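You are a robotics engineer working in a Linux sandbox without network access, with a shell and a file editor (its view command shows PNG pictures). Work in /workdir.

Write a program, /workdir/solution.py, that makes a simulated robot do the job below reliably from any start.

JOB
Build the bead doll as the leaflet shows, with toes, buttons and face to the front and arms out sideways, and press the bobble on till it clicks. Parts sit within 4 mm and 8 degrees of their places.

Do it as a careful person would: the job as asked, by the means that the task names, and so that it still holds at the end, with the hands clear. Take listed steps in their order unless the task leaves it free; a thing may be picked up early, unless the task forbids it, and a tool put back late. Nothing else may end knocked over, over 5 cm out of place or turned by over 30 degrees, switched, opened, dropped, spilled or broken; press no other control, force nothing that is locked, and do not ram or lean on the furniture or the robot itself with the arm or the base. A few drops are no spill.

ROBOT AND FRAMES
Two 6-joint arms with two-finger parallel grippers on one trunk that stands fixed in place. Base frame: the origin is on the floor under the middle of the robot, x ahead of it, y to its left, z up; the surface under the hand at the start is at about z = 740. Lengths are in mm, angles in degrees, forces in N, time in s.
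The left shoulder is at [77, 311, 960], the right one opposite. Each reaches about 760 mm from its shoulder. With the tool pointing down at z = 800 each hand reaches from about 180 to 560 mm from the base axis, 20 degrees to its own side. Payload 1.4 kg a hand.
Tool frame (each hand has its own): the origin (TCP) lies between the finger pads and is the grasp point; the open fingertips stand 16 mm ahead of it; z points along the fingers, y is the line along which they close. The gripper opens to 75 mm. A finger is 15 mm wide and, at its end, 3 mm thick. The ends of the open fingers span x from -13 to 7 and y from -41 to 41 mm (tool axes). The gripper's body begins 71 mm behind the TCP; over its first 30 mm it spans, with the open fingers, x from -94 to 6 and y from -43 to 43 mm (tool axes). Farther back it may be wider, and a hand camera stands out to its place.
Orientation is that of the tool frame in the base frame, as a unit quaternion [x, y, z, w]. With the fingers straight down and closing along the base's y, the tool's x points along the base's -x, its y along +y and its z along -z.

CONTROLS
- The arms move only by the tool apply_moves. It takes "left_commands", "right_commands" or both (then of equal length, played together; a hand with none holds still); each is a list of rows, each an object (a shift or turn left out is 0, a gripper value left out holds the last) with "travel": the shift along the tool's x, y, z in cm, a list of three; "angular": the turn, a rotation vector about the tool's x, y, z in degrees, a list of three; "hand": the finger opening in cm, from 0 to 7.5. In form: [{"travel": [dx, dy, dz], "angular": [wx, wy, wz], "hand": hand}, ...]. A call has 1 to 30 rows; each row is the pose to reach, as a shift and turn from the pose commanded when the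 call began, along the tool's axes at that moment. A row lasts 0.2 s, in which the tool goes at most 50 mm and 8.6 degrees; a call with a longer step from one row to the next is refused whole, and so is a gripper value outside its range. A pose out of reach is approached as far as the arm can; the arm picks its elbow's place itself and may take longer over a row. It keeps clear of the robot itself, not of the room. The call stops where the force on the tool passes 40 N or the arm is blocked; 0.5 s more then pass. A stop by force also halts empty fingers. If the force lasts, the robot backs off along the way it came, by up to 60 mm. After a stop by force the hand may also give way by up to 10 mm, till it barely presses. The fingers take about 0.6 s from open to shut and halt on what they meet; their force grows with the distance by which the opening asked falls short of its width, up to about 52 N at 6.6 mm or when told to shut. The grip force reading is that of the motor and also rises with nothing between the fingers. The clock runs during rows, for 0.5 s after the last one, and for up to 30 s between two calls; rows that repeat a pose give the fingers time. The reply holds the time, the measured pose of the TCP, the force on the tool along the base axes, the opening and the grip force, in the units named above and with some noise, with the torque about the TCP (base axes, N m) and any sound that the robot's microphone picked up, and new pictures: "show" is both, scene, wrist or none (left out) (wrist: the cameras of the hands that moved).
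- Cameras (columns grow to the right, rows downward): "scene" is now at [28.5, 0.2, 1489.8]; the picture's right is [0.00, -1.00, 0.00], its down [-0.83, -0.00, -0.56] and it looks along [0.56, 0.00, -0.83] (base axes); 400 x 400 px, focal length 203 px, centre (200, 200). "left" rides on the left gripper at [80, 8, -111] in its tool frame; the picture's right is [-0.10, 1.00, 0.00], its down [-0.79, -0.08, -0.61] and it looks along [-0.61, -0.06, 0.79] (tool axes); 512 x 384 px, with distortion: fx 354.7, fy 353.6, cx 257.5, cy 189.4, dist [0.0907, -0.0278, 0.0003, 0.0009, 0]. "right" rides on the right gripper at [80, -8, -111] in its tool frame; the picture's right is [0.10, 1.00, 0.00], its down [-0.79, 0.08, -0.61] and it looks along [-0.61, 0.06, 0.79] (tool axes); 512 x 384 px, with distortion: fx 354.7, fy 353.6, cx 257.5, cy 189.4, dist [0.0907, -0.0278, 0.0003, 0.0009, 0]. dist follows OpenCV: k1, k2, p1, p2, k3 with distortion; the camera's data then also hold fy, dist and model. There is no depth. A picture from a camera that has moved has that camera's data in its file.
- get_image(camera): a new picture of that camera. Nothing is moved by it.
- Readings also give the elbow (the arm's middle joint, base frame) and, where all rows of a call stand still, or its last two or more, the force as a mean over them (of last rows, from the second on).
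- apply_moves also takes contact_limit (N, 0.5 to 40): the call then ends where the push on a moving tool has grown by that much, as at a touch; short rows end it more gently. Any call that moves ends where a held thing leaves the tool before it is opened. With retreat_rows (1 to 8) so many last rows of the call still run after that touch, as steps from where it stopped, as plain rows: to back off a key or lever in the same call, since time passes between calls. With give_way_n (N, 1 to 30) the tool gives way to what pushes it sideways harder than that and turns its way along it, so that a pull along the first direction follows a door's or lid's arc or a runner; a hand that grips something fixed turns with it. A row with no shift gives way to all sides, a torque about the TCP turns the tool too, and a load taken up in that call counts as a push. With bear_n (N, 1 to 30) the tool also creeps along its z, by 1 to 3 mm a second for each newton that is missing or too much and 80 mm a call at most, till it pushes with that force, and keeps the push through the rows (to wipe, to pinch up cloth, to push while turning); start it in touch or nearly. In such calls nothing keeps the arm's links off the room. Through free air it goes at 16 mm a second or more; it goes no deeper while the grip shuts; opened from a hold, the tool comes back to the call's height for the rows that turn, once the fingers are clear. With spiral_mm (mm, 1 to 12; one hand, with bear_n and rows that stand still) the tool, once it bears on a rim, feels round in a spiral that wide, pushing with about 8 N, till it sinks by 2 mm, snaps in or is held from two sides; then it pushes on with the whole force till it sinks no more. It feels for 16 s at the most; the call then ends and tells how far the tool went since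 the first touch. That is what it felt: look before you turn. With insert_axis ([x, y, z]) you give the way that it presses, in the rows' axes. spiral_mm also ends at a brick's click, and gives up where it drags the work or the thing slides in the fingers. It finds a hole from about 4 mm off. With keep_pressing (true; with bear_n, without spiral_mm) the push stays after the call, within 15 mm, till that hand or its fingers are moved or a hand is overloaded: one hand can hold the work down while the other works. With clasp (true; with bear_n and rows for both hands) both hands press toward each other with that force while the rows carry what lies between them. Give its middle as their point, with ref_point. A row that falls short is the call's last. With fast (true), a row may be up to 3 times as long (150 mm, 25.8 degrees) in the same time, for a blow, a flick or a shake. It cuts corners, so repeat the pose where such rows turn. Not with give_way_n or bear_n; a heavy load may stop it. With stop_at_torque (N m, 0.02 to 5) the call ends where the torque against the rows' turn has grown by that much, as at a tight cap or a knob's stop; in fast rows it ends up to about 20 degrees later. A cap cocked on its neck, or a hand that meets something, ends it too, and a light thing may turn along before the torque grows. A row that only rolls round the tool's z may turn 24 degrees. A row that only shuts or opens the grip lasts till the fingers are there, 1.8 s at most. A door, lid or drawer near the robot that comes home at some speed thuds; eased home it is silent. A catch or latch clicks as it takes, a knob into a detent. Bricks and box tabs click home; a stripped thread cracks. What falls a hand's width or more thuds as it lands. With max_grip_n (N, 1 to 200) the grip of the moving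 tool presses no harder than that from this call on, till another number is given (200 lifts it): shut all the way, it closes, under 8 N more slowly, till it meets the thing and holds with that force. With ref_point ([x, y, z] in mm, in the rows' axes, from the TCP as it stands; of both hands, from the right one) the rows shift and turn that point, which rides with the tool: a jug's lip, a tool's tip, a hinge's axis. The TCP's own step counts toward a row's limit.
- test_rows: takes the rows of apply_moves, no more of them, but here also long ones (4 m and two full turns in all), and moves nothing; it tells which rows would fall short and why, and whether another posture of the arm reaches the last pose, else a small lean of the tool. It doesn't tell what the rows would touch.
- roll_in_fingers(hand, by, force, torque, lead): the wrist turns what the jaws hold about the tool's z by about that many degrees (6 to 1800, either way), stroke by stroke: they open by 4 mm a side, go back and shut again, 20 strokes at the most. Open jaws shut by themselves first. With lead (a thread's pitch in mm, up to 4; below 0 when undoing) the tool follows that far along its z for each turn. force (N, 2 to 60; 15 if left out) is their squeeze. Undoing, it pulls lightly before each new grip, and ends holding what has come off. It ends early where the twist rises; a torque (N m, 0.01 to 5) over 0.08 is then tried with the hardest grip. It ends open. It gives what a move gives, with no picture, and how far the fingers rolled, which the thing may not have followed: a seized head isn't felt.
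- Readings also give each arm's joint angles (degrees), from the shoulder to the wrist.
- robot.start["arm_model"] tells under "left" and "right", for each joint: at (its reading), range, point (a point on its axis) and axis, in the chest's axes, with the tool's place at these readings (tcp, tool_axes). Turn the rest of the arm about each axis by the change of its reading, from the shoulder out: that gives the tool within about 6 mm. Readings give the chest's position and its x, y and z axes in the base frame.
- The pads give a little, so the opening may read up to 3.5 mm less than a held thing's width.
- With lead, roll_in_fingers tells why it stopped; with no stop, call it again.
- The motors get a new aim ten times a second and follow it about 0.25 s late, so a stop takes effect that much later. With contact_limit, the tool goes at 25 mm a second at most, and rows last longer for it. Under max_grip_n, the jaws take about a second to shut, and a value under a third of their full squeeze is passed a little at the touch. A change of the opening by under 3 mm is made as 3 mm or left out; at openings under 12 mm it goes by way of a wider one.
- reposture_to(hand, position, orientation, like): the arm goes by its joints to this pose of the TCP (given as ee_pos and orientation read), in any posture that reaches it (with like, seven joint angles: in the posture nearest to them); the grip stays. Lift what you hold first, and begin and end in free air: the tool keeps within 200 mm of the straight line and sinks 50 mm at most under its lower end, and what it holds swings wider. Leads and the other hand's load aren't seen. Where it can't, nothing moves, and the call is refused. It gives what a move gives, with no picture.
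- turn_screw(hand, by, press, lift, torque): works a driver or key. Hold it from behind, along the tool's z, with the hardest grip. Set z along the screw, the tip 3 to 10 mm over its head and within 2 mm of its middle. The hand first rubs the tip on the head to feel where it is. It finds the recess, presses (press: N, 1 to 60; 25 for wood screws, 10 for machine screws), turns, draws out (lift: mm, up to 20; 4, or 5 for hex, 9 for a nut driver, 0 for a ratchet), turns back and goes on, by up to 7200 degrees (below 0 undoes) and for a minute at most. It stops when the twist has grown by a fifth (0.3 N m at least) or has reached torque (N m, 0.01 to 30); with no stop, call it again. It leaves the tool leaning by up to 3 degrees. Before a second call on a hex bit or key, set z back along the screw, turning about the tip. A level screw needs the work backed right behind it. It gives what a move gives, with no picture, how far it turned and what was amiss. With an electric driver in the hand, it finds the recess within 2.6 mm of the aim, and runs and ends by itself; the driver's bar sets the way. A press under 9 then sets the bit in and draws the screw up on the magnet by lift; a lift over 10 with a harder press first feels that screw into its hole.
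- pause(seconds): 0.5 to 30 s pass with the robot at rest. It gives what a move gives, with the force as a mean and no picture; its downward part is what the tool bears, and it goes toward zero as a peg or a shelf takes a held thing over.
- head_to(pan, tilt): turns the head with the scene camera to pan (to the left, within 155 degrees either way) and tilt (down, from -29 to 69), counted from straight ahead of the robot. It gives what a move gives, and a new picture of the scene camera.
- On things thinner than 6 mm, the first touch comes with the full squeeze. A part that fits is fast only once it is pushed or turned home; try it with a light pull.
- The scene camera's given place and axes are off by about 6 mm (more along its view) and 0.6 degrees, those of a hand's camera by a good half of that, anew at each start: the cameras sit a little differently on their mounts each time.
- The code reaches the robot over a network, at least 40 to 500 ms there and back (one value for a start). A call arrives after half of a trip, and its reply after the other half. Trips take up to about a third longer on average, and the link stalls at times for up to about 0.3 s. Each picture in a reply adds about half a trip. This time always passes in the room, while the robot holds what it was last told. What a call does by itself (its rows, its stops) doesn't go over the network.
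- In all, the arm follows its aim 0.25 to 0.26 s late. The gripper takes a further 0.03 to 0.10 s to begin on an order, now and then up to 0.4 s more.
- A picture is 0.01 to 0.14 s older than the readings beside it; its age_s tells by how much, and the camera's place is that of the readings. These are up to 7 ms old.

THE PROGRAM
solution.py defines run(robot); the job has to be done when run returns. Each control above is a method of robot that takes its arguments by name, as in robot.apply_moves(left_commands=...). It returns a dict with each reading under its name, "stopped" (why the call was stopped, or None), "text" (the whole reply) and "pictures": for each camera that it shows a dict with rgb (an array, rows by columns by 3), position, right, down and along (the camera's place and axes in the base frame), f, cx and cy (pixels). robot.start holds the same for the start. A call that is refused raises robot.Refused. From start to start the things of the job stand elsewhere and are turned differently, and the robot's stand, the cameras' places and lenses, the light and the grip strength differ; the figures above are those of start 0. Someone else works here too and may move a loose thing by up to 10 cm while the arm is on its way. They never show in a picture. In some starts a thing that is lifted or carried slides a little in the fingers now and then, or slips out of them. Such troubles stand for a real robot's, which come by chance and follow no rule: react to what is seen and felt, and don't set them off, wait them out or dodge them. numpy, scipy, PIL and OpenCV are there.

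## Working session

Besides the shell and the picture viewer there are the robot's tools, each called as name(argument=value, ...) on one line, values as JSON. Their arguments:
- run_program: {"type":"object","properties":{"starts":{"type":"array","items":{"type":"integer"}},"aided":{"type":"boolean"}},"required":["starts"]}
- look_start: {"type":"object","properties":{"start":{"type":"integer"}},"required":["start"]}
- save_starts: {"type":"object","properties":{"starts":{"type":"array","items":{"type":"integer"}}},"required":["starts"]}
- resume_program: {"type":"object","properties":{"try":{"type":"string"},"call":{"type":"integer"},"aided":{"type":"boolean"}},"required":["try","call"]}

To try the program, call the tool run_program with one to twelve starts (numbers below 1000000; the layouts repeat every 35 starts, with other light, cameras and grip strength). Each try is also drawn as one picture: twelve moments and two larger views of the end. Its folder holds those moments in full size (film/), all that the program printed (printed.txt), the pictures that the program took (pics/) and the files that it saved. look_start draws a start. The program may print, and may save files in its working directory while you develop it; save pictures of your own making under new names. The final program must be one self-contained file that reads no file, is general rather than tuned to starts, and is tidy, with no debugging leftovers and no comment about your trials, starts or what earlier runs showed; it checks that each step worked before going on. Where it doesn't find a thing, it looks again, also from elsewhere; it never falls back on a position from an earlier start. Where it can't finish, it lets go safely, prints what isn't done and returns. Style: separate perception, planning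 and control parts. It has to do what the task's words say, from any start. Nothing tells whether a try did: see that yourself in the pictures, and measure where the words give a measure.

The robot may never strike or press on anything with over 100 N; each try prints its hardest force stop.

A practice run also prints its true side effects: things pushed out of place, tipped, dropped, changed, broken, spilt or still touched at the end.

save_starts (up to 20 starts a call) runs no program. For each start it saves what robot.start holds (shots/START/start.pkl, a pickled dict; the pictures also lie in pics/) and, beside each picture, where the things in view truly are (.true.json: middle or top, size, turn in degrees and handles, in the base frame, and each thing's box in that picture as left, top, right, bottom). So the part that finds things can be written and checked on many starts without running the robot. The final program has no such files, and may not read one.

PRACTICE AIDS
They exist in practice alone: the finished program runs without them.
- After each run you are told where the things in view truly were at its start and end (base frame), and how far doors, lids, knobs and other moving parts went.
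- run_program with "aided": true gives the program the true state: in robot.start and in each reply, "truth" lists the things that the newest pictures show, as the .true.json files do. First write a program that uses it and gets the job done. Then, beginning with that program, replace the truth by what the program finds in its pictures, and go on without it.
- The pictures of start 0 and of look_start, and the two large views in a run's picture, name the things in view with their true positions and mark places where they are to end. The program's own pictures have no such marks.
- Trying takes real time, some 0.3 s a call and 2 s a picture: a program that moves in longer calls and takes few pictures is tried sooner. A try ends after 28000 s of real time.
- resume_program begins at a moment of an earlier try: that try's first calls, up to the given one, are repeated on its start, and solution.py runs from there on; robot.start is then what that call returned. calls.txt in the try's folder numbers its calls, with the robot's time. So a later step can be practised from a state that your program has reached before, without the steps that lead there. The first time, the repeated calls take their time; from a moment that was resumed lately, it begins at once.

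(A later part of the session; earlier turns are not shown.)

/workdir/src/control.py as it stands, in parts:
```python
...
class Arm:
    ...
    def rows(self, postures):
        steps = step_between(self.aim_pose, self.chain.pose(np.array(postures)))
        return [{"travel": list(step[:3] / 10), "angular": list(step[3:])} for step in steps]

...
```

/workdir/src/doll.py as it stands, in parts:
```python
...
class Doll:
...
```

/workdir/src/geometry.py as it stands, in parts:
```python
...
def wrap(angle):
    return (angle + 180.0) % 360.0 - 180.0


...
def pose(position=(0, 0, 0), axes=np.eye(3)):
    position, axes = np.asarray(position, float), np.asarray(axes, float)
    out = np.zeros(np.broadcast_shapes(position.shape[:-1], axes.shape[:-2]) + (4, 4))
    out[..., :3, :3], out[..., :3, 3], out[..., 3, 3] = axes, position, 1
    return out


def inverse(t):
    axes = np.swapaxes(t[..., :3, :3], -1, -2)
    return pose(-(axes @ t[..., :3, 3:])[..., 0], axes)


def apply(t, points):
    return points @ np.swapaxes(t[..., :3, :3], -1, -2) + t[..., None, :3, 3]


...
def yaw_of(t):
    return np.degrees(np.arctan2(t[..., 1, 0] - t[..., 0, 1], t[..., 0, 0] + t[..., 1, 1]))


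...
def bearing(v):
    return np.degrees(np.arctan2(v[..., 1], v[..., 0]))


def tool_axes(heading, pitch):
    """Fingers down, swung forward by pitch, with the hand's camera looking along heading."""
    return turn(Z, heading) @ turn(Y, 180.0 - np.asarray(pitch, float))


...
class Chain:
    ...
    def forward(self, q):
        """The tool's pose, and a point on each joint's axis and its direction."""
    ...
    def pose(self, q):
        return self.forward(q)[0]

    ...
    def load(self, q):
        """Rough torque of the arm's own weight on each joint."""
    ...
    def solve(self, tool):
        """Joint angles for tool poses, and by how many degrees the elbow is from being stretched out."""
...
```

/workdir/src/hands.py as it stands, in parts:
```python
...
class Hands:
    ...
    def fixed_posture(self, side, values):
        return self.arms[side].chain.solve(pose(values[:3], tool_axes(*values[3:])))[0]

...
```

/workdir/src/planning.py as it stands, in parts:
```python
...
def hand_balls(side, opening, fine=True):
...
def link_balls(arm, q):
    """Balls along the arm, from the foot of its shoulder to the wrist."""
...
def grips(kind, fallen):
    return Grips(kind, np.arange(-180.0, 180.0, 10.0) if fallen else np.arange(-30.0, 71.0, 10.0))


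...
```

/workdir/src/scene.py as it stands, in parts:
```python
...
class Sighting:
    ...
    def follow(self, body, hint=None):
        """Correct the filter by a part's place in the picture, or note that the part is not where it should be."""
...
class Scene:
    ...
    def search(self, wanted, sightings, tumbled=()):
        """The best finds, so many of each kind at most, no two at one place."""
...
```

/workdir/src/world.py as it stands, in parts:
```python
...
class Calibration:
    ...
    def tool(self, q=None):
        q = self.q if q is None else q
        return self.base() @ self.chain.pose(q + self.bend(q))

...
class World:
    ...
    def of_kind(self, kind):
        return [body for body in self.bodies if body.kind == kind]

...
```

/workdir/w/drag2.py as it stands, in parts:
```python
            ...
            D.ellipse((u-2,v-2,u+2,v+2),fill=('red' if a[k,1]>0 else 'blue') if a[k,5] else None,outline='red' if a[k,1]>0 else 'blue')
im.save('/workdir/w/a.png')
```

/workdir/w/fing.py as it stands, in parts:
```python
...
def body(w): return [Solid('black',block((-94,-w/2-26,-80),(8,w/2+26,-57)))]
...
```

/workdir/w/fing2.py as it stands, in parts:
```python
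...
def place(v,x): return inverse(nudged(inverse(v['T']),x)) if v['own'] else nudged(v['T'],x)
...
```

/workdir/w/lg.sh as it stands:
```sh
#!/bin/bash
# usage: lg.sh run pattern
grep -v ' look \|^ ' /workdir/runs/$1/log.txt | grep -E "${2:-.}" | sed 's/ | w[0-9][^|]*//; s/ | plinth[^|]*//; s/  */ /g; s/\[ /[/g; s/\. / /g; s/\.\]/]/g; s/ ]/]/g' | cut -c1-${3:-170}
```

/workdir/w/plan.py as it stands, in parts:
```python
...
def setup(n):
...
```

resume_program(try="021_start2", call=775, aided=true)

```text
start 2: the program ran to its end; ended at 1441 s after 21 calls; force stops 0; side effects: bd bobble is still touched; picture: runs/022_start2/film.png
truly, at the start (base frame, mm): doll plinth middle [393.0, 132.0, 783.0], turned -52.0 degrees; doll shoe middle [260.0, 210.0, 747.0], turned 96.0 degrees; striped doll stocking middle [404.0, 18.0, 758.0], turned -176.0 degrees; doll shoe middle [315.0, 8.0, 747.0], turned -67.0 degrees; striped doll stocking middle [285.0, -63.0, 758.0], turned 108.0 degrees; doll skirt middle [349.0, 289.0, 827.0], turned 76.0 degrees; doll flounce middle [516.0, 67.0, 747.0], turned -88.0 degrees; doll sash middle [411.0, 394.0, 744.0], turned 23.0 degrees; doll bodice middle [323.0, -121.0, 758.0], turned -153.0 degrees; doll arm middle [591.0, 154.0, 780.0], turned -20.0 degrees; doll arm middle [528.0, 177.0, 780.0], turned 160.0 degrees; doll ruff middle [336.0, 382.0, 744.0], turned -133.0 degrees; doll head middle [238.0, 98.0, 756.0], turned 25.0 degrees; doll wig middle [185.0, 253.0, 757.0], turned 79.0 degrees; doll hat middle [451.0, -134.0, 748.0], turned -143.0 degrees; hat bobble middle [388.0, -47.0, 749.0], turned 148.0 degrees
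truly, at the end (base frame, mm): doll plinth middle [394.0, 132.0, 783.0], turned -52.0 degrees; doll skirt middle [396.0, 132.0, 895.0], turned 130.0 degrees; doll flounce middle [394.0, 132.0, 855.0], turned -98.0 degrees; doll bodice middle [396.0, 132.0, 889.0], turned -49.0 degrees; doll ruff middle [397.0, 133.0, 911.0], turned 128.0 degrees; doll wig middle [398.0, 133.0, 938.0], turned -50.0 degrees; doll hat middle [398.0, 132.0, 963.0], turned -124.0 degrees; hat bobble middle [399.0, 132.0, 981.0], turned 86.0 degrees; arm rest middle [559.0, 166.0, 773.0], turned -20.0 degrees; bead doll leaflet middle [679.0, 319.0, 873.0], turned -54.0 degrees; pink kit box lid flap middle [314.0, 475.0, 741.0], turned to 0.0 degrees (shut 90.0, open 0.0)
truly, parts that move: pink kit box lid flap turns from 90 (shut) to 0 (open) degrees: 0 at the start, 0 to 0 on the way, 0 at the end
```

```bash
cd /workdir; w/lg.sh 022_start2 . 420
```

```text
[777] 0 w [0.61 0.34 2.35 0.02 0.06 -0.02] dq [0.02 0.65 0.74 -0.73 0.02 -0.09] tau [0.2 0.74 0.84 0.24 0.03 0.02] est [394 129.6 972.8] true [396.0, 131.0, 982.0] 0 ([393.0, 132.0, 783.0], 0) None
[778] 2 w [-0.07 0.11 5.23 0.03 0.03 0.04] dq [0.15 1.15 1.12 0.79 0.71 -0.08] tau [0.07 1.8 1.72 0.4 0.2 -0.03] est [395.4 129.7 972.6] true [397.0, 130.0, 982.0] 0 ([393.0, 132.0, 783.0], 0) None
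[779] 4 w [0.21 0.76 7.31 -0.03 0.03 0] dq [0.08 1.63 1.46 2.21 1.34 -0.05] tau [0.29 2.55 2.45 0.61 0.26 0.01] est [394.6 129.1 971.7] true [396.0, 130.0, 982.0] 0 ([393.0, 132.0, 783.0], 0) None
[780] 6 w [-0.18 1 9.9 0.04 0.02 -0.05] dq [0.09 2.12 1.97 3.16 1.91 -0.05] tau [0.25 3.45 3.21 0.72 0.34 0.06] est [393.7 129.7 970.5] true [396.0, 130.0, 981.0] 0 ([393.0, 132.0, 783.0], 0) snap
[781] 8 w [0.41 0.75 12.5 0.03 0.01 0] dq [0.02 2.83 2.44 3.98 2.48 -0.05] tau [0.32 4.34 4.25 1.1 0.43 0.05] est [392.6 129.7 970.1] true [395.0, 131.0, 981.0] 0 ([393.0, 132.0, 783.0], 0) None
[782] 10 w [-0.44 1.17 14.22 -0.04 0.02 0.02] dq [0.04 3.5 2.84 4.84 2.98 -0.03] tau [0.34 4.97 4.62 1.05 0.57 -0.01] est [392.4 130.5 969.7] true [395.0, 131.0, 981.0] 0 ([393.0, 132.0, 783.0], 0) None
[783] 12 w [-0.43 1.24 15.87 -0.01 -0.01 0] dq [0.08 4.11 3.23 5.65 3.47 -0.02] tau [0.34 5.56 5.19 1.2 0.61 0.03] est [392.2 130.9 969] true [395.0, 131.0, 981.0] 0 ([393.0, 132.0, 783.0], 0) None
[784] 14 w [-0.87 1.42 17.89 -0.06 -0.02 -0.02] dq [0.02 4.68 3.79 6.15 4.07 -0.01] tau [0.31 6.29 5.77 1.28 0.77 0.03] est [391.3 130.3 968.2] true [395.0, 131.0, 981.0] 0 ([393.0, 132.0, 783.0], 0) None
[785] 16 w [-1.13 1.57 20.21 -0.02 0.05 0.04] dq [0.14 5.38 4.01 6.68 4.7 -0.01] tau [0.37 7 6.38 1.32 0.83 -0.06] est [390.5 131.6 966.4] true [395.0, 130.0, 981.0] 0 ([393.0, 132.0, 783.0], 0) None
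[786] 18 w [-1.33 1.48 21.72 -0.09 0.05 -0.04] dq [0.08 5.56 4.58 6.87 5.28 -0.01] tau [0.23 7.54 6.81 1.38 1.03 -0.03] est [390 131 961.8] true [395.0, 130.0, 981.0] 1 ([394.0, 132.0, 783.0], 0) None
[787] 20 w [-2.14 2.27 25.17 -0.11 0.06 -0.04] dq [0.02 6.57 5.03 8.66 6.29 -0.15] tau [0.36 8.9 7.92 1.66 1.17 -0.03] est [395.8 127.4 961] true [401.0, 127.0, 981.0] 3 ([394.0, 132.0, 783.0], 0) None
[788] 22 w [-2.69 2.13 25.19 -0.11 -0.08 0] dq [0.09 7.49 5.12 11.89 7.17 -0.05] tau [0.26 9.05 7.93 1.68 1.18 -0] est [396.1 128.1 960.3] true [402.0, 127.0, 981.0] 3 ([394.0, 132.0, 783.0], 0) None
[789] 24 w [-2.69 1.81 26.55 -0.21 -0.12 -0.01] dq [-0 7.71 5.88 13.07 8.05 -0] tau [0.14 9.59 8.43 1.83 1.37 -0.01] est [395.4 127.6 959.7] true [402.0, 127.0, 981.0] 4 ([394.0, 132.0, 783.0], 0) None
[790] 26 w [-1.65 1.87 28.81 -0.21 -0.12 -0.01] dq [0.02 8.02 6.49 13.89 8.97 -0.05] tau [0.34 10.35 9.41 2.23 1.39 0.04] est [395 128.2 959.4] true [402.0, 127.0, 981.0] 4 ([394.0, 132.0, 783.0], 0) None
[791] 20 w [-1.78 1.59 23.78 -0.16 -0.04 -0.01] dq [0.07 6.4 5.28 10.89 7.44 0.06] tau [0.22 8.51 7.64 1.71 1.18 -0.01] est [396.1 128.4 960.7] true [402.0, 127.0, 981.0] 3 ([394.0, 132.0, 783.0], 0) None
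[792] 14 w [-0.96 1.16 18.52 -0.11 -0.02 0] dq [0.07 5.35 3.89 8.74 5.91 0.14] tau [0.23 6.64 6.13 1.5 0.87 0.01] est [397.8 127.4 967.2] true [402.0, 127.0, 981.0] 3 ([394.0, 132.0, 783.0], 0) None
[793] 8 w [-0.83 0.66 9.23 -0.12 -0.17 -0.07] dq [0.14 3.51 1.33 7.26 3.75 0.13] tau [0.01 3.48 3.12 0.81 0.48 0.12] est [396.8 130.1 968.6] true [400.0, 130.0, 981.0] 3 ([394.0, 132.0, 783.0], 0) None
[794] 2 w [-0.96 0.39 2.65 -0.11 -0.14 -0.01] dq [0.19 1.88 -0.1 3.99 1.42 0.29] tau [-0.04 1.13 0.83 0.18 0.19 0.03] est [396.5 131.5 970.4] true [398.0, 132.0, 981.0] 2 ([394.0, 132.0, 783.0], 0) None
[794] lever [-0 -0.36 -0.35 -0.09 -0.05 -0] load [0 6.41 6.08 1.01 0.29 -0] sag [0 0.06 0.05 0.26 0.97 -0.01]
[796] pressed bobble est [397.51 131.88 971.59] y-51.3 t1.4 | true [399 132 972] y86 t2
[796] END cpu 1 wall 160 pics 19
```

```bash
cd /workdir; export OMP_NUM_THREADS=1 OPENBLAS_NUM_THREADS=1; cat > w/armlay.py <<'E'
from plan import *
for n in range(35):
    try: W,park=setup(n)
    except Exception as e: print(n,'x'); continue
    D=Doll(W); r=W.of_kind('rest')[0]; p=D.plinth.place
    o=[]
    for s in SIDES:
        v=r.place[:3,3]-W.arms[s].chain.base; u=p[:3,3]-W.arms[s].chain.base
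        o.append(f"{s[0]}: d{np.hypot(*v[:2]):.0f} off{abs((yaw_of(r.place)-bearing(v)+90)%180-90):.0f} pl d{np.hypot(*u[:2]):.0f} a{wrap(yaw_of(p)+90-bearing(u)):.0f}")
    print(n,r.place[:2,3].round(),*o,'lying'*any(b.fallen for b in W.of_kind('arm')),len(W.bodies))
c=W.arms['left'].chain; np.set_printoptions(precision=1,suppress=True); print(c.low,c.high); T,P,A=c.forward(c.home); print(apply(inverse(T),P)); print(P)
E
python w/armlay.py
```

```text
0 [602. -71.] l: d656 off84 pl d531 a37 r: d589 off27 pl d547 a-31  16
1 [654. -33.] l: d681 off59 pl d519 a20 r: d651 off68 pl d554 a-48 lying 17
2 [559. 166.] l: d516 off5 pl d373 a65 r: d683 off63 pl d545 a-14  17
3 [624. -47.] l: d663 off42 pl d507 a16 r: d619 off82 pl d593 a-50  17
4 [574. 188.] l: d526 off17 pl d506 a62 r: d708 off73 pl d589 a-4  17
5 [631.  46.] l: d625 off28 pl d566 a70 r: d668 off83 pl d522 a3  17
6 [605. 174.] l: d559 off16 pl d439 a59 r: d722 off70 pl d586 a-11  17
7 [576. 190.] l: d528 off49 pl d439 a59 r: d712 off75 pl d586 a-11 lying 17
8 [625. 107.] l: d597 off27 pl d513 a75 r: d696 off82 pl d573 a8  17
9 [582.  87.] l: d564 off33 pl d487 a68 r: d650 off88 pl d518 a-5 lying 17
10 [567.  83.] l: d552 off49 pl d487 a70 r: d636 off71 pl d518 a-3  17
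11 [653. -23.] l: d675 off51 pl d540 a27 r: d654 off75 pl d532 a-41  17
12 [547. 177.] l: d503 off10 pl d397 a50 r: d682 off68 pl d543 a-28  17
13 [536. 189.] l: d489 off65 pl d465 a71 r: d682 off56 pl d544 a-1  17
14 [624. -79.] l: d680 off83 pl d518 a20 r: d606 off42 pl d550 a-49  17
15 [537. 182.] l: d492 off41 pl d405 a34 r: d678 off80 pl d553 a-42  17
16 [546. 146.] l: d510 off35 pl d394 a62 r: d660 off84 pl d553 a-14  14
17 [626.  39.] l: d623 off85 pl d493 a8 r: d660 off39 pl d597 a-58  16
18 [579. 144.] l: d542 off55 pl d427 a57 r: d683 off67 pl d558 a-17  17
19 [531. 134.] l: d500 off20 pl d488 a70 r: d640 off82 pl d518 a-3  17
20 [574. 142.] l: d538 off48 pl d480 a56 r: d677 off74 pl d518 a-18 lying 17
21 [505. 196.] l: d457 off6 pl d442 a58 r: d667 off67 pl d541 a-17  16
22 [568. 153.] l: d529 off38 pl d463 a49 r: d680 off84 pl d534 a-24  17
23 [631.  52.] l: d622 off74 pl d480 a115 r: d671 off50 pl d472 a37  17
24 [582. 124.] l: d551 off53 pl d461 a70 r: d672 off69 pl d549 a-2  17
25 [696.  51.] l: d683 off83 pl d518 a53 r: d727 off47 pl d619 a-10  16
26 [568. 152.] l: d529 off38 pl d461 a65 r: d680 off84 pl d551 a-7  17
27 [585. 111.] l: d558 off40 pl d461 a65 r: d666 off82 pl d551 a-7  17
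28 [620. -64.] l: d668 off78 pl d475 a78 r: d608 off22 pl d573 a9  16
29 [663.   9.] l: d669 off1 pl d521 a51 r: d677 off52 pl d514 a-20  17
30 [632.  52.] l: d624 off49 pl d504 a45 r: d672 off76 pl d524 a-26  17
31 [498. 191.] l: d452 off20 pl d458 a64 r: d658 off82 pl d548 a-8 lying 17
32 [576. 183.] l: d529 off30 pl d409 a56 r: d706 off86 pl d604 a-13  17
33 [463. 260.] l: d405 off63 pl d327 a58 r: d690 off57 pl d564 a-22 lying 17
34 [659.  79.] l: d639 off89 pl d476 a29 r: d709 off39 pl d558 a-42  15
[-148.  -88.    2.  -88.    2. -118.] [173. 118. 175.  88. 178. 118.]
[[ 198.9 -167.    58.9]
 [ 182.7 -155.6   17.9]
 [ 165.4 -140.5 -245.1]
 [ -43.6    0.6 -240.4]
 [ -76.8   22.2 -166.3]
 [ -44.1    0.  -131.1]]
[[  60.3  300.   919.1]
 [  76.8  311.3  960. ]
 [  96.8  325.1 1222.9]
 [ 304.6  467.9 1216.7]
 [ 336.8  490.1 1142.4]
 [ 303.9  467.9 1107.4]]
```

```bash
cd /workdir; export OMP_NUM_THREADS=1 OPENBLAS_NUM_THREADS=1; python - <<'E'
import sys; sys.path.insert(0,'w')
from plan import *
g=grips('arm',False)
for c,row in enumerate(g.costs): print(c,(c%11)*10-30,''.join('#' if np.isfinite(v) else '.' for v in row))
E
python w/plan2.py arm 4 3 2>&1 | cut -c1-260
```

```text
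0 -30 #####.........#########.........####
1 -20 #####.........#########.........####
2 -10 #####.........#########.........####
3 0 #####.........#########.........####
4 10 #####.........#########.........####
5 20 #####.........#########.........####
6 30 #####.........#########.........####
7 40 #####.........#########.........####
8 50 #####.........#########.........####
9 60 #####.........#########.........####
10 70 #####.........#########.........####
11 -30 #######.......................######
12 -20 #####...........................####
13 -10 ###...............................##
14 0 #...................................
15 10 ....................................
16 20 ....................................
17 30 ....................................
18 40 ....................................
19 50 .................###................
20 60 ...............#######..............
21 70 .............###########............
layout 4 plinth [513.  76.] -54
   [597. 175. 791.] yaw -29 tilt 0 reach [51  1] free [40  0]
       left {5: (0, 350, 6), 6: (0, 350, 9), 7: (0, 350, 9), 8: (0, 350, 9), 9: (0, 330, 7)}
   [497.  98. 891.] yaw 126 tilt 0 reach [83 10] free [56  2]
       left {1: (330, 330, 1), 2: (330, 330, 1), 5: (170, 190, 3), 6: (160, 200, 5), 7: (160, 200, 5), 8: (160, 200, 5), 9: (160, 200, 5), 10: (150, 210, 7), 11: (320, 330, 2), 12: (320, 330, 2), 19: (170, 190, 3), 20: (150, 210, 7)}
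       right {21: (220, 230, 2)}
   [529.  54. 891.] yaw -54 tilt 0 reach [44 13] free [0 5]
       right {10: (150, 150, 1), 20: (150, 150, 1), 21: (130, 150, 3)}
   [553. 199. 791.] yaw 151 tilt 0 reach [90  3] free [64  0]
       left {0: (320, 320, 1), 1: (320, 320, 1), 4: (140, 220, 9), 5: (140, 220, 9), 6: (140, 220, 9), 7: (140, 220, 9), 8: (140, 220, 9), 9: (140, 220, 7), 19: (170, 190, 3), 20: (150, 210, 7)}
   [497.  98. 891.] yaw 126 tilt 0 reach [83 10] free [56  2]
       left {1: (330, 330, 1), 2: (330, 330, 1), 5: (170, 190, 3), 6: (160, 200, 5), 7: (160, 200, 5), 8: (160, 200, 5), 9: (160, 200, 5), 10: (150, 210, 7), 11: (320, 330, 2), 12: (320, 330, 2), 19: (170, 190, 3), 20: (150, 210, 7)}
       right {21: (220, 230, 2)}
   [529.  54. 891.] yaw -54 tilt 0 reach [44 13] free [0 5]
       right {10: (150, 150, 1), 20: (150, 150, 1), 21: (130, 150, 3)}
layout 3 plinth [516.  79.] -100
   [632. -72. 791.] yaw -74 tilt 0 reach [11 11] free [2 1]
       left {8: (40, 40, 1), 9: (40, 40, 1)}
       right {9: (40, 40, 1)}
   [521. 106. 891.] yaw 80 tilt 0 reach [51 20] free [28  0]
       left {0: (10, 20, 2), 1: (10, 20, 2), 6: (190, 200, 2), 7: (190, 200, 2), 8: (190, 200, 2), 9: (190, 200, 2), 10: (190, 210, 3), 11: (10, 20, 2), 12: (10, 20, 2), 19: (190, 190, 1), 20: (190, 210, 3), 21: (190, 230, 5)}
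   [511.  52. 891.] yaw -100 tilt 0 reach [36 41] free [ 5 34]
       left {11: (310, 320, 2), 12: (320, 320, 1), 21: (130, 140, 2)}
       right {7: (160, 180, 3), 8: (160, 190, 4), 9: (160, 200, 5), 10: (150, 200, 6), 19: (170, 190, 3), 20: (150, 190, 5), 21: (130, 200, 8)}
   [617. -24. 791.] yaw 106 tilt 0 reach [28 10] free [0 4]
       right {8: (320, 330, 2), 9: (320, 330, 2)}
   [521. 106. 891.] yaw 80 tilt 0 reach [51 20] free [28  0]
       left {0: (10, 20, 2), 1: (10, 20, 2), 6: (190, 200, 2), 7: (190, 200, 2), 8: (190, 200, 2), 9: (190, 200, 2), 10: (190, 210, 3), 11: (10, 20, 2), 12: (10, 20, 2), 19: (190, 190, 1), 20: (190, 210, 3), 21: (190, 230, 5)}
   [511.  52. 891.] yaw -100 tilt 0 reach [36 41] free [ 5 34]
       left {11: (310, 320, 2), 12: (320, 320, 1), 21: (130, 140, 2)}
       right {7: (160, 180, 3), 8: (160, 190, 4), 9: (160, 200, 5), 10: (150, 200, 6), 19: (170, 190, 3), 20: (150, 190, 5), 21: (130, 200, 8)}
```

```bash
cd /workdir; cat > solution.py <<'E'
import sys; sys.path.insert(0,'/workdir/src')
from hands import *
import pickle
def run(robot):
    H=Hands(robot); rng=np.random.default_rng(0); out=[]
    for s in SIDES: H.arms[s].follow([H.parking[s]])
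    for s in SIDES:
        arm=H.arms[s]; sg=1 if s=='left' else -1; n=0
        arm.follow([H.fixed_posture(s,(330,100*sg,1000,-30*sg,10))])
        while n<(330 if s=='left' else 120):
            T=pose([rng.uniform(140,380),sg*rng.uniform(-330,330),rng.uniform(755,1050)],tool_axes(rng.uniform(-180,180),rng.uniform(-30,70)))
            q,room=arm.chain.solve(T)
            if room<3 or arm.chain.room(q)<3: continue
            way=np.linspace(arm.aim,q,9)[1:]; n+=1
            try: r=robot.test_rows(**{s+'_commands':arm.rows(way)})
            except robot.Refused as e: r={'text':'REF '+str(e)}
            out.append((s,way,r['text']))
        arm.follow([H.parking[s]])
    pickle.dump(out,open('probe.pkl','wb'))
E
```

```text
(no output)
```

run_program(starts=[10], aided=true)

```text
start 10: the program ran to its end; ended at 56 s after 458 calls; force stops 0; side effects: none; picture: runs/023_start10/film.png
truly, at the start (base frame, mm): doll plinth middle [463.0, 26.0, 783.0], turned -54.0 degrees; doll shoe middle [370.0, -127.0, 747.0], turned 120.0 degrees; striped doll stocking middle [444.0, -239.0, 758.0], turned 98.0 degrees; doll shoe middle [266.0, -81.0, 747.0], turned -19.0 degrees; striped doll stocking middle [399.0, -187.0, 758.0], turned 91.0 degrees; doll skirt middle [394.0, 266.0, 827.0], turned -2.0 degrees; doll flounce middle [325.0, 103.0, 747.0], turned -117.0 degrees; doll sash middle [209.0, -3.0, 744.0], turned -29.0 degrees; doll bodice middle [471.0, -173.0, 758.0], turned -144.0 degrees; doll arm middle [578.0, 50.0, 780.0], turned -72.0 degrees; doll arm middle [557.0, 114.0, 780.0], turned 108.0 degrees; doll ruff middle [244.0, 101.0, 744.0], turned 54.0 degrees; doll head middle [307.0, 3.0, 756.0], turned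 -37.0 degrees; doll wig middle [237.0, 174.0, 757.0], turned 88.0 degrees; doll hat middle [602.0, -77.0, 748.0], turned -71.0 degrees; hat bobble middle [558.0, -198.0, 749.0], turned -45.0 degrees
truly, at the end (base frame, mm): doll plinth middle [463.0, 26.0, 783.0], turned -54.0 degrees; doll shoe middle [370.0, -127.0, 747.0], turned 120.0 degrees; striped doll stocking middle [444.0, -239.0, 758.0], turned 98.0 degrees; doll shoe middle [266.0, -81.0, 747.0], turned -19.0 degrees; striped doll stocking middle [399.0, -187.0, 758.0], turned 91.0 degrees; doll skirt middle [394.0, 266.0, 827.0], turned -2.0 degrees; doll flounce middle [325.0, 103.0, 747.0], turned -117.0 degrees; doll sash middle [209.0, -3.0, 744.0], turned -29.0 degrees; doll bodice middle [471.0, -173.0, 758.0], turned -144.0 degrees; doll arm middle [578.0, 50.0, 780.0], turned -72.0 degrees; doll arm middle [557.0, 114.0, 780.0], turned 108.0 degrees; doll ruff middle [244.0, 101.0, 744.0], turned 54.0 degrees; doll head middle [307.0, 3.0, 756.0], turned -37.0 degrees; doll wig middle [237.0, 174.0, 757.0], turned 88.0 degrees; doll hat middle [602.0, -77.0, 748.0], turned -71.0 degrees; hat bobble middle [558.0, -198.0, 749.0], turned -45.0 degrees
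```

```bash
cd /workdir; python - <<'E'
import pickle,re,collections
o=pickle.load(open('runs/023_start10/probe.pkl','rb'))
c=collections.Counter(re.sub(r'-?\d+\.?\d*','#',t)[:330] for s,w,t in o)
for k,v in c.most_common(9): print(v,k)
E
```

```text
350 every row is in reach
21 left hand would fall short: row # (row #: the arm would meet the robot's body; short by # mm and # degrees; no clear posture reaches the last pose from here; it does with the tool turned by [#, #, #] degrees about the base axes)
21 left hand would fall short: row # (row #: the arm would meet the robot's body; short by # mm and # degrees; no clear posture reaches the last pose from here)
15 left hand would fall short: row #, # (row #: the arm would meet the robot's body; short by # mm and # degrees; no clear posture reaches the last pose from here)
8 right hand would fall short: row #, # (row #: the arm would meet the robot's body; short by # mm and # degrees; no clear posture reaches the last pose from here)
7 left hand would fall short: row #, # (row #: the arm would meet the robot's body; short by # mm and # degrees; no clear posture reaches the last pose from here; it does with the tool turned by [#, #, #] degrees about the base axes)
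6 left hand would fall short: row #, #, # (row #: the arm would meet the robot's body; short by # mm and # degrees; no clear posture reaches the last pose from here)
6 right hand would fall short: row # (row #: the arm would meet the robot's body; short by # mm and # degrees; no clear posture reaches the last pose from here)
6 right hand would fall short: row # (row #: the arm would meet the robot's body; short by # mm and # degrees; no clear posture reaches the last pose from here; it does with the tool turned by [#, #, #] degrees about the base axes)
```

```bash
cd /workdir; cat > w/body.py <<'E'
from plan import *
import re, matplotlib; matplotlib.use('Agg'); import matplotlib.pyplot as plt
o=pickle.load(open('/workdir/runs/023_start10/probe.pkl','rb')); W,park=setup(10)
for s in SIDES: W.arms[s].values[:]=0
P=[];L=[];RR=None
for s,way,t in o:
    m=re.search(r'short: row ([\d, ]+)',t); first=int(m.group(1).split(',')[0]) if m else 99
    for k,q in enumerate(way,1):
        if k>first: break
        if k==first and 'body' not in t: break
        if k<first and k<7 and first>8: continue
        hb=hand_balls(s,75,False); l,r=link_balls(W.arms[s],q)
        p=np.vstack([apply(W.arms[s].tool(q),hb[:,:3]),l[8:]])*[1,1 if s=='left' else -1,1]; RR=np.r_[hb[:,3],r[8:]]
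        P.append(p); L.append(k==first)
P=np.array(P);L=np.array(L); print(len(L),L.sum()); np.savez('/workdir/w/body.npz',P=P,L=L,R=RR)
f,a=plt.subplots(1,3,figsize=(13,4.5))
for ax,(name,g) in zip(a,[('x',(P[...,0]-RR)),('r',np.hypot(P[...,0],P[...,1])-RR),('other',np.hypot(P[...,0]-60,P[...,1]+300)-RR)]):
    i=g.argmin(1); p=P[np.arange(len(P)),i]; ax.scatter(g.min(1),p[:,2]-RR[i],c=np.where(L,'r','b'),s=6); ax.set_title(name)
plt.tight_layout(); plt.savefig('/workdir/w/a.png',dpi=80)
E
python w/body.py
```

```text
Traceback (most recent call last):
  File "/workdir/w/body.py", line 2, in <module>
    import re, matplotlib; matplotlib.use('Agg'); import matplotlib.pyplot as plt
    ^^^^^^^^^^^^^^^^^^^^^
ModuleNotFoundError: No module named 'matplotlib'
```

View /workdir/w/a.png

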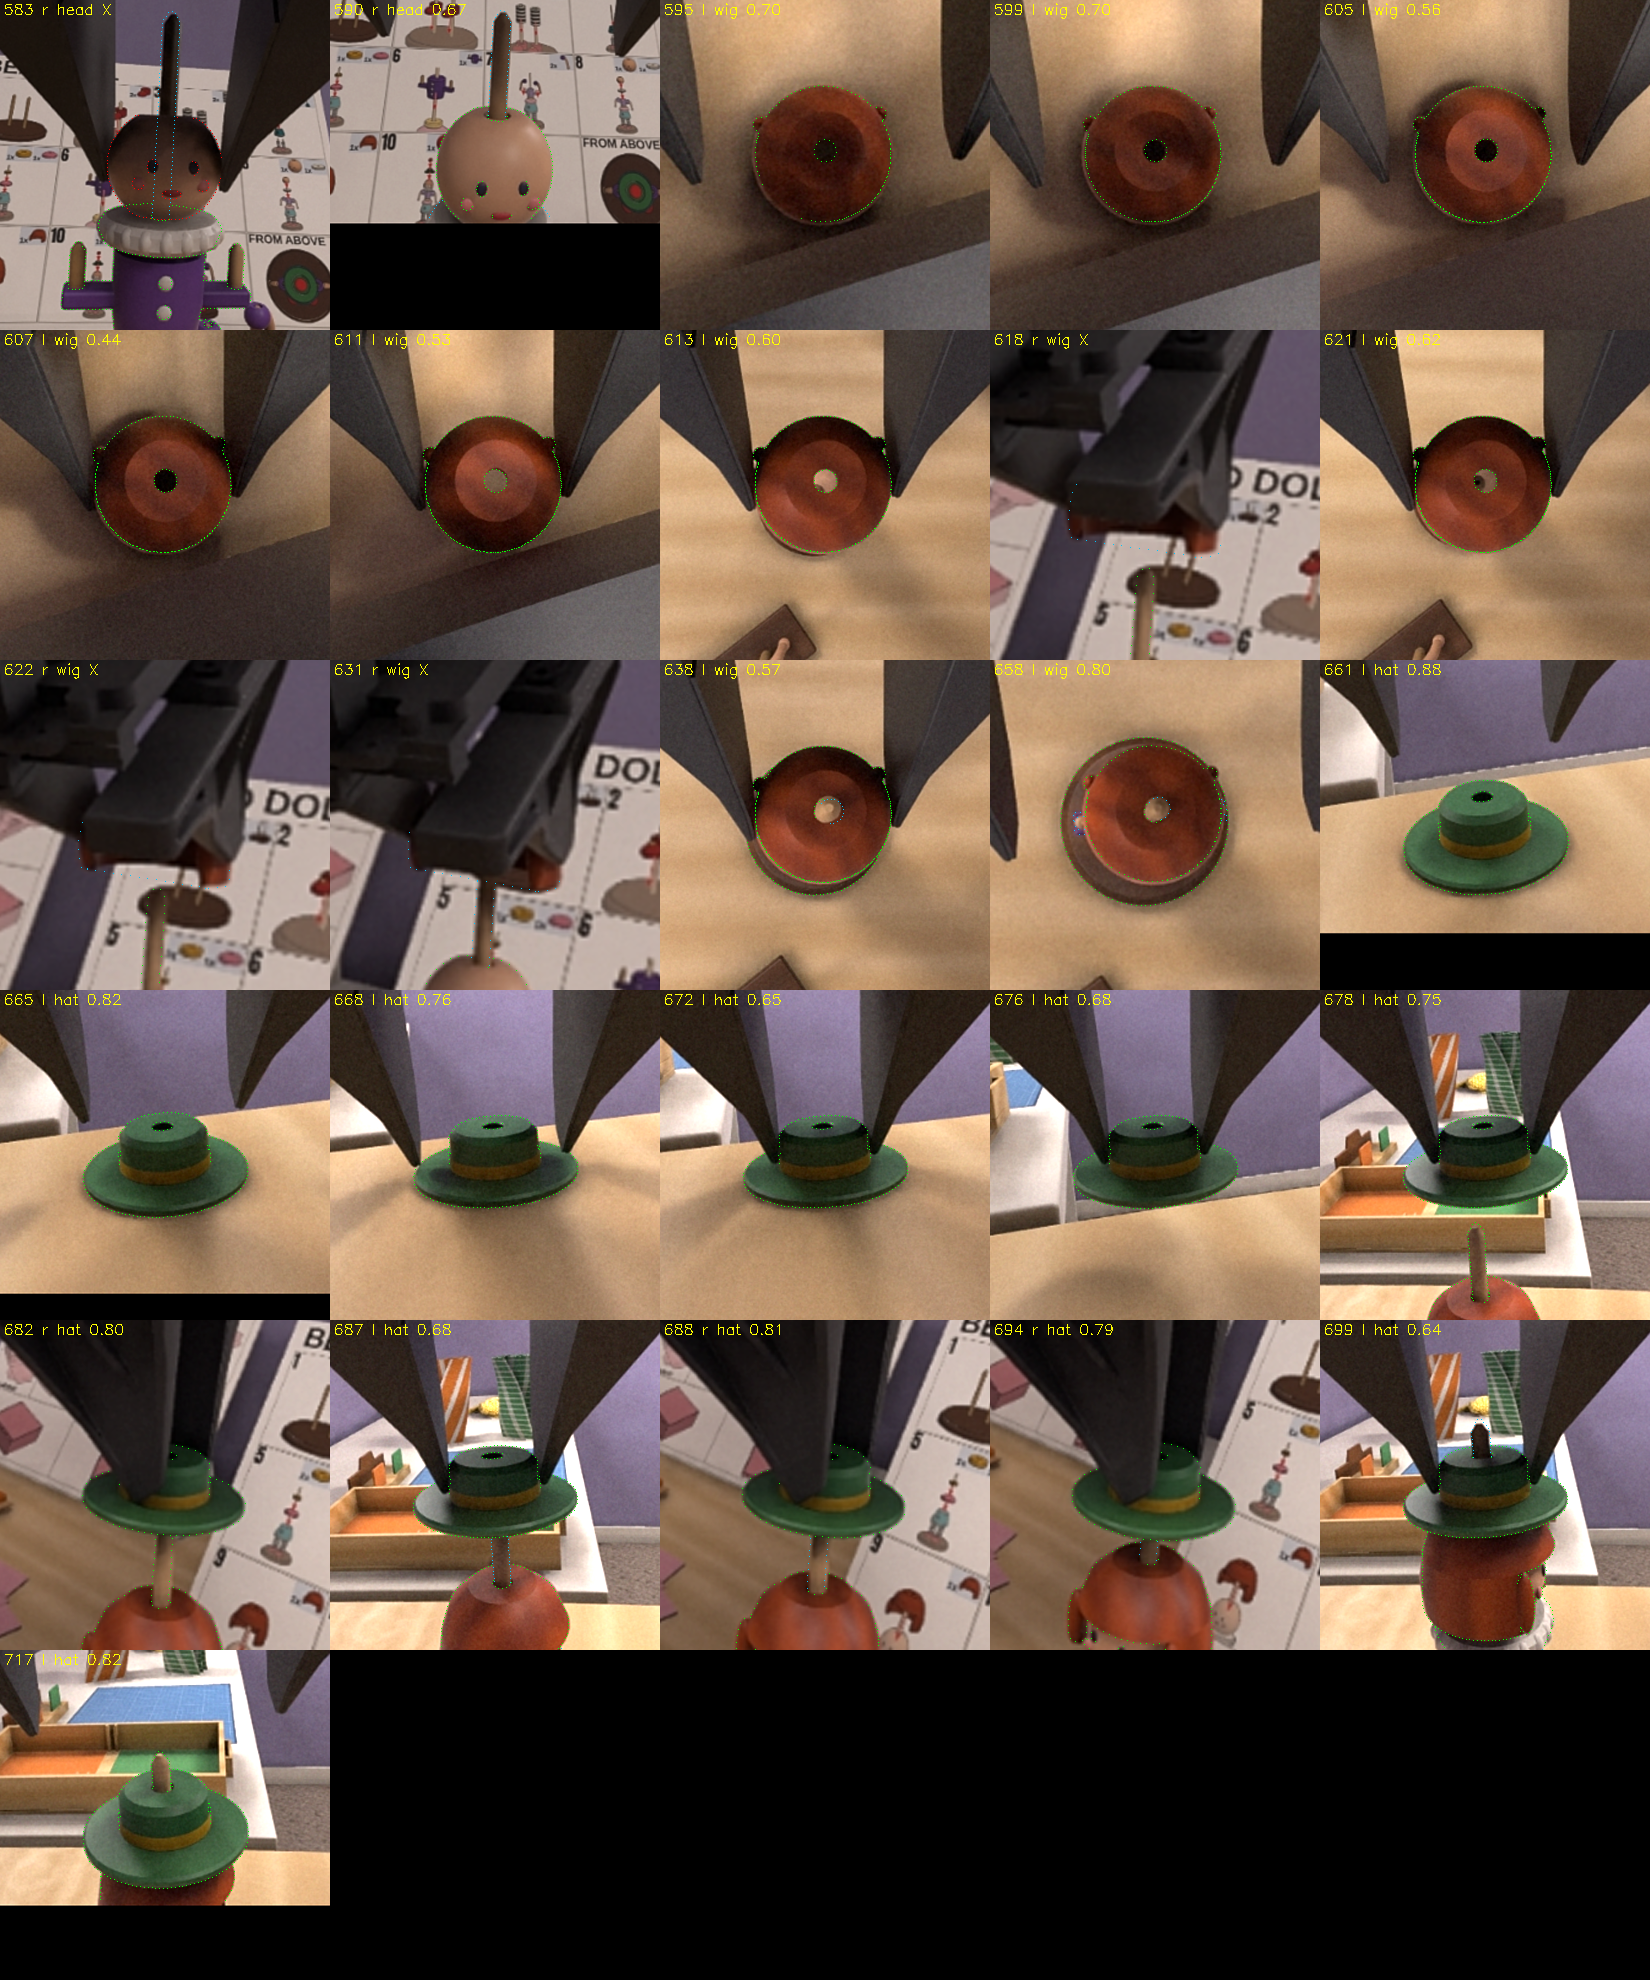

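```bash
cd /workdir; sed -i '/^f,a=plt/,$d; s/^import re, matplotlib.*/import re/' w/body.py; python w/body.py; python - <<'E'
import numpy as np
d=np.load('/workdir/w/body.npz'); P,L,R=d['P'],d['L'],d['R']
x,y,z=np.moveaxis(P,-1,0)
def box(a,b): 
    u,v=x-a,z-b; return np.hypot(np.maximum(u,0),np.maximum(v,0))+np.minimum(np.maximum(u,v),0)-R
res=[]
for a in range(90,200,5):
  for b in range(840,1000,10):
    g=box(a,b).min(1)
    for c in (30,50,70,90):
      g2=np.minimum(g,(np.hypot(x,y)-c-R).min(1))
      for e in (40,60,80,100):
        g3=np.minimum(g2,(np.sqrt((x-70)**2+(y+300)**2+np.maximum(z-1250,0)**2)-e-R).min(1))
        res.append((3*(L&(g3>0)).sum()+(~L&(g3<0)).sum(),(L&(g3>0)).sum(),(~L&(g3<0)).sum(),a,b,c,e))
res.sort(); print(np.array(res[:6]))
_,_,_,a,b,c,e=res[0]
g=np.minimum(np.minimum(box(a,b),np.hypot(x,y)-c-R),np.sqrt((x-70)**2+(y+300)**2)-e-R); np.set_printoptions(precision=0,suppress=True,linewidth=200)
for k in np.flatnonzero(L&(g.min(1)>0)): i=g[k].argmin(); print(g[k].min().round(),i,P[k,i],R[i],'tip',P[k,11],'wrist',P[k,-1])
E
```

```text
1444 98
[[ 71  20  11 155 850  30  40]
 [ 73  17  22 155 860  30  40]
 [ 74  20  14 155 850  30  60]
 [ 75  19  18 160 850  30  40]
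 [ 75  20  15 150 860  30  40]
 [ 76  17  25 155 860  30  60]]
123.0 19 [-121.  158. 1044.] 46.0 tip [184. 266. 994.] wrist [  82.  318. 1129.]
72.0 17 [  89.  103. 1079.] 34.0 tip [108.  87. 984.] wrist [  89.  209. 1112.]
138.0 5 [  91.  303. 1010.] 22.0 tip [ 176.  168. 1006.] wrist [ 120.  267. 1141.]
64.0 11 [142. 167. 931.] 17.0 tip [142. 167. 931.] wrist [ 117.  218. 1099.]
16.0 11 [157. 281. 883.] 17.0 tip [157. 281. 883.] wrist [ 142.  331. 1052.]
42.0 12 [127. 315. 909.] 17.0 tip [203. 337. 913.] wrist [ 139.  391. 1069.]
76.0 11 [135. 268. 943.] 17.0 tip [135. 268. 943.] wrist [ 148.  311. 1114.]
2.0 11 [174. 155. 803.] 17.0 tip [174. 155. 803.] wrist [268. 172. 952.]
72.0 12 [219. 335. 911.] 17.0 tip [236. 258. 911.] wrist [ 210.  292. 1083.]
7.0 12 [131. 128. 874.] 17.0 tip [146. 205. 874.] wrist [  87.  176. 1038.]
13.0 12 [107. 195. 880.] 17.0 tip [179. 163. 880.] wrist [ 168.  236. 1041.]
67.0 11 [174. 254. 932.] 17.0 tip [174. 254. 932.] wrist [ 186.  291. 1104.]
2.0 12 [156. 147. 869.] 17.0 tip [165. 225. 874.] wrist [  91.  184. 1030.]
45.0 12 [128. 278. 912.] 17.0 tip [205. 291. 912.] wrist [ 170.  261. 1083.]
93.0 11 [137. 202. 960.] 17.0 tip [137. 202. 960.] wrist [ 162.  302. 1104.]
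47.0 12 [177. 112. 909.] 17.0 tip [243. 157. 909.] wrist [ 159.  209. 1057.]
4.0 11 [146. 258. 871.] 17.0 tip [146. 258. 871.] wrist [  96.  172. 1017.]
97.0 12 [236. 195. 930.] 17.0 tip [238. 274. 930.] wrist [ 191.  236. 1096.]
89.0 5 [119. 257. 961.] 22.0 tip [262. 283. 906.] wrist [ 206.  244. 1069.]
90.0 5 [129. 304. 962.] 22.0 tip [275. 337. 918.] wrist [ 207.  298. 1077.]
```

```bash
cd /workdir; cat > w/body2.py <<'E'
from plan import *
import re
o=pickle.load(open('/workdir/runs/023_start10/probe.pkl','rb')); W,park=setup(10)
for s in SIDES: W.arms[s].values[:]=0
rows=[]
for s,way,t in o:
    m=re.search(r'short: row ([\d, ]+)',t); first=int(m.group(1).split(',')[0]) if m else 99
    for k,q in enumerate(way,1):
        if k>first or (k==first and 'body' not in t): break
        hb=hand_balls(s,75,False); l,r=link_balls(W.arms[s],q); h=apply(W.arms[s].tool(q),hb[:,:3])
        own=(np.linalg.norm(h[:,None]-l[None,:8],axis=-1)-hb[:,3,None]-r[:8]).min()
        p=np.vstack([h,l[8:]])*[1,1 if s=='left' else -1,1]; RR=np.r_[hb[:,3],r[8:]]
        u,v=p[:,0]-155,p[:,2]-850; box=(np.hypot(np.maximum(u,0),np.maximum(v,0))+np.minimum(np.maximum(u,v),0)-RR).min()
        rows.append((k==first,own,box,(np.hypot(p[:,0],p[:,1])-RR).min(),(np.linalg.norm(p-[60,-300,900],axis=1)-RR).min(),*q))
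A=np.array(rows); np.set_printoptions(precision=0,suppress=True,linewidth=200)
B=A[(A[:,0]==1)&(A[:,2]>0)]; print(B[B[:,1].argsort()][:,1:])
for m in (0,5,10,15,20,30): print(m,((A[:,0]==0)&(A[:,1]<m)).sum(),((A[:,0]==0)&(A[:,2]<m)).sum(),end='; ')
E
python w/body2.py; tail -3 runs/019_start10/moves.txt | cut -c1-300; w/lg.sh 019_start10 | tail -5
```

```text
[[ -51.   42.  161.  539.  -49.  -33.  146.   71.   80.   57.]
 [ -44.   45.  219.  497.   19.  -37.  144.   70.   86.  -61.]
 [ -41.  105.  102.  382.   72.  -60.  150.   36.   98.    6.]
 [ -38.    7.  110.  394.   78.  -31.  152.   57.   94. -113.]
 [ -38.   13.  134.  411.   30.  -31.  151.   59.   82.   97.]
 [ -36.   93.  202.  494.   -1.  -42.  141.   76.   68.   89.]
 [ -36.   72.  261.  543.    3.  -33.  143.   51.   95.   15.]
 [ -35.   90.  259.  551.    1.  -39.  149.   34.   91.    1.]
 [ -31.  138.  198.  472.   29.  -63.  141.   51.   81.   -7.]
 [ -31.   16.  216.  549.  -20.  -52.  156.   58.   76.  -34.]
 [ -30.   89.  260.  496.   21.  -34.  148.   36.  100.   16.]
 [ -30.    4.  142.  432.   74.  -20.  152.   62.  129.  101.]
 [ -28.   64.  170.  440.   55.  -49.  145.   60.  105.   28.]
 [ -27.  126.  153.  467.  -38.  -71.  141.   69.   57.  -32.]
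 [ -25.   76.  246.  525.   -7.  -47.  140.   75.   74.  -52.]
 [ -25.   97.  243.  486.   26.  -37.  143.   48.  102.   22.]
 [ -17.   47.  166.  403.   43.  -45.  157.   24.   81.   -9.]
 [ -15.   67.  262.  531.    4.  -38.  140.   66.   87.  -13.]
 [  -9.    2.  151.  410.   75.  -36.  156.   48.  125.   63.]
 [  12.    2.  211.  430.   32.   17.  135.   44.   85.   17.]]
0 33 7; 5 43 17; 10 52 40; 15 62 64; 20 71 93; 30 107 144; 88 apply_moves left 1 {'show': 'wrist'} [466.0, -1.3, 814.7] [-0.4, -0.8, -0.6] 38.6 0.1 None {'left_mean force': [0.55, -0.6, -0.34], 'right_mean force': [0.07, -0.05, -0.25], "left joints allow a turn about the tool's z of": [30.0, -210.0]}
89 apply_moves left 9 {} [258.0, -94.1, 794.3] [-0.5, 3.8, 0.0] 38.6 0.0 None {'left hand out of reach, approached as far as the arm can': "row 8 (row 8: the arm would meet the robot's body; short by 8.0 mm and 1.0 degrees)", "left joints allow a turn about the tool's z of": [0.0, -170.0]}
90 reposture_to left 0 {'hand': 'left', 'position': [258.0, -94.1, 794.3], 'orientation': [0.857, 0.498, 0.12, -0.052], 'like': [72.0, 63.7, 0.0, 54.0, 71.3, 102.2, -46.7]} [258.0, -94.3, 795.7] [0.8, -0.5, 0.3] 38.6 0.0 None {}
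[88] released shoe est [475.6 7.8 756.9] y-53.0 t1.0 | true [471.5 13.8 756] y-52 t0
[88] plan shoe est [273.3 -77.6 740.1] y-19.2 t0.1 | true [269.1 -72 740] y-19 t0 | left h-119p-20>h-153p-20 cost 4.0 drop 0.0 to [458.2 32 756.2]
[90] Traceback (most recent call last):
control.Trouble: the left arm was stopped: out of reach
[90] END cpu 26 wall 143 pics 23
```

```bash
cd /workdir; cat >> w/body2.py <<'E'
print()
s='left'; q=np.array([72.0, 63.7, 54.0, 71.3, 102.2, -46.7])
for op in (38.6,75):
    hb=hand_balls(s,op,False); l,r=link_balls(W.arms[s],q); p=np.vstack([apply(W.arms[s].tool(q),hb[:,:3]),l[8:]]); RR=np.r_[hb[:,3],r[8:]]
    u,v=p[:,0]-155,p[:,2]-850; g=(np.hypot(np.maximum(u,0),np.maximum(v,0))+np.minimum(np.maximum(u,v),0)-RR); print(g.min(),p[g.argmin()],RR[g.argmin()],(np.hypot(p[:,0],p[:,1])-RR).min(),(np.linalg.norm(p-[60,-300,900],axis=1)-RR).min())
F=A[A[:,0]==0]; print(np.sort(F[:,3])[:5],np.sort(F[:,4])[:5])
E
python w/body2.py | tail -3
```

```text
-2.363363479201439 [ 187. -152.  843.] 34.0 104.015108749138 151.59551921372065
-18.135861494688413 [ 171. -143.  842.] 34.0 104.015108749138 151.59551921372065
[11. 18. 26. 39. 41.] [62. 87. 89. 96. 97.]
```

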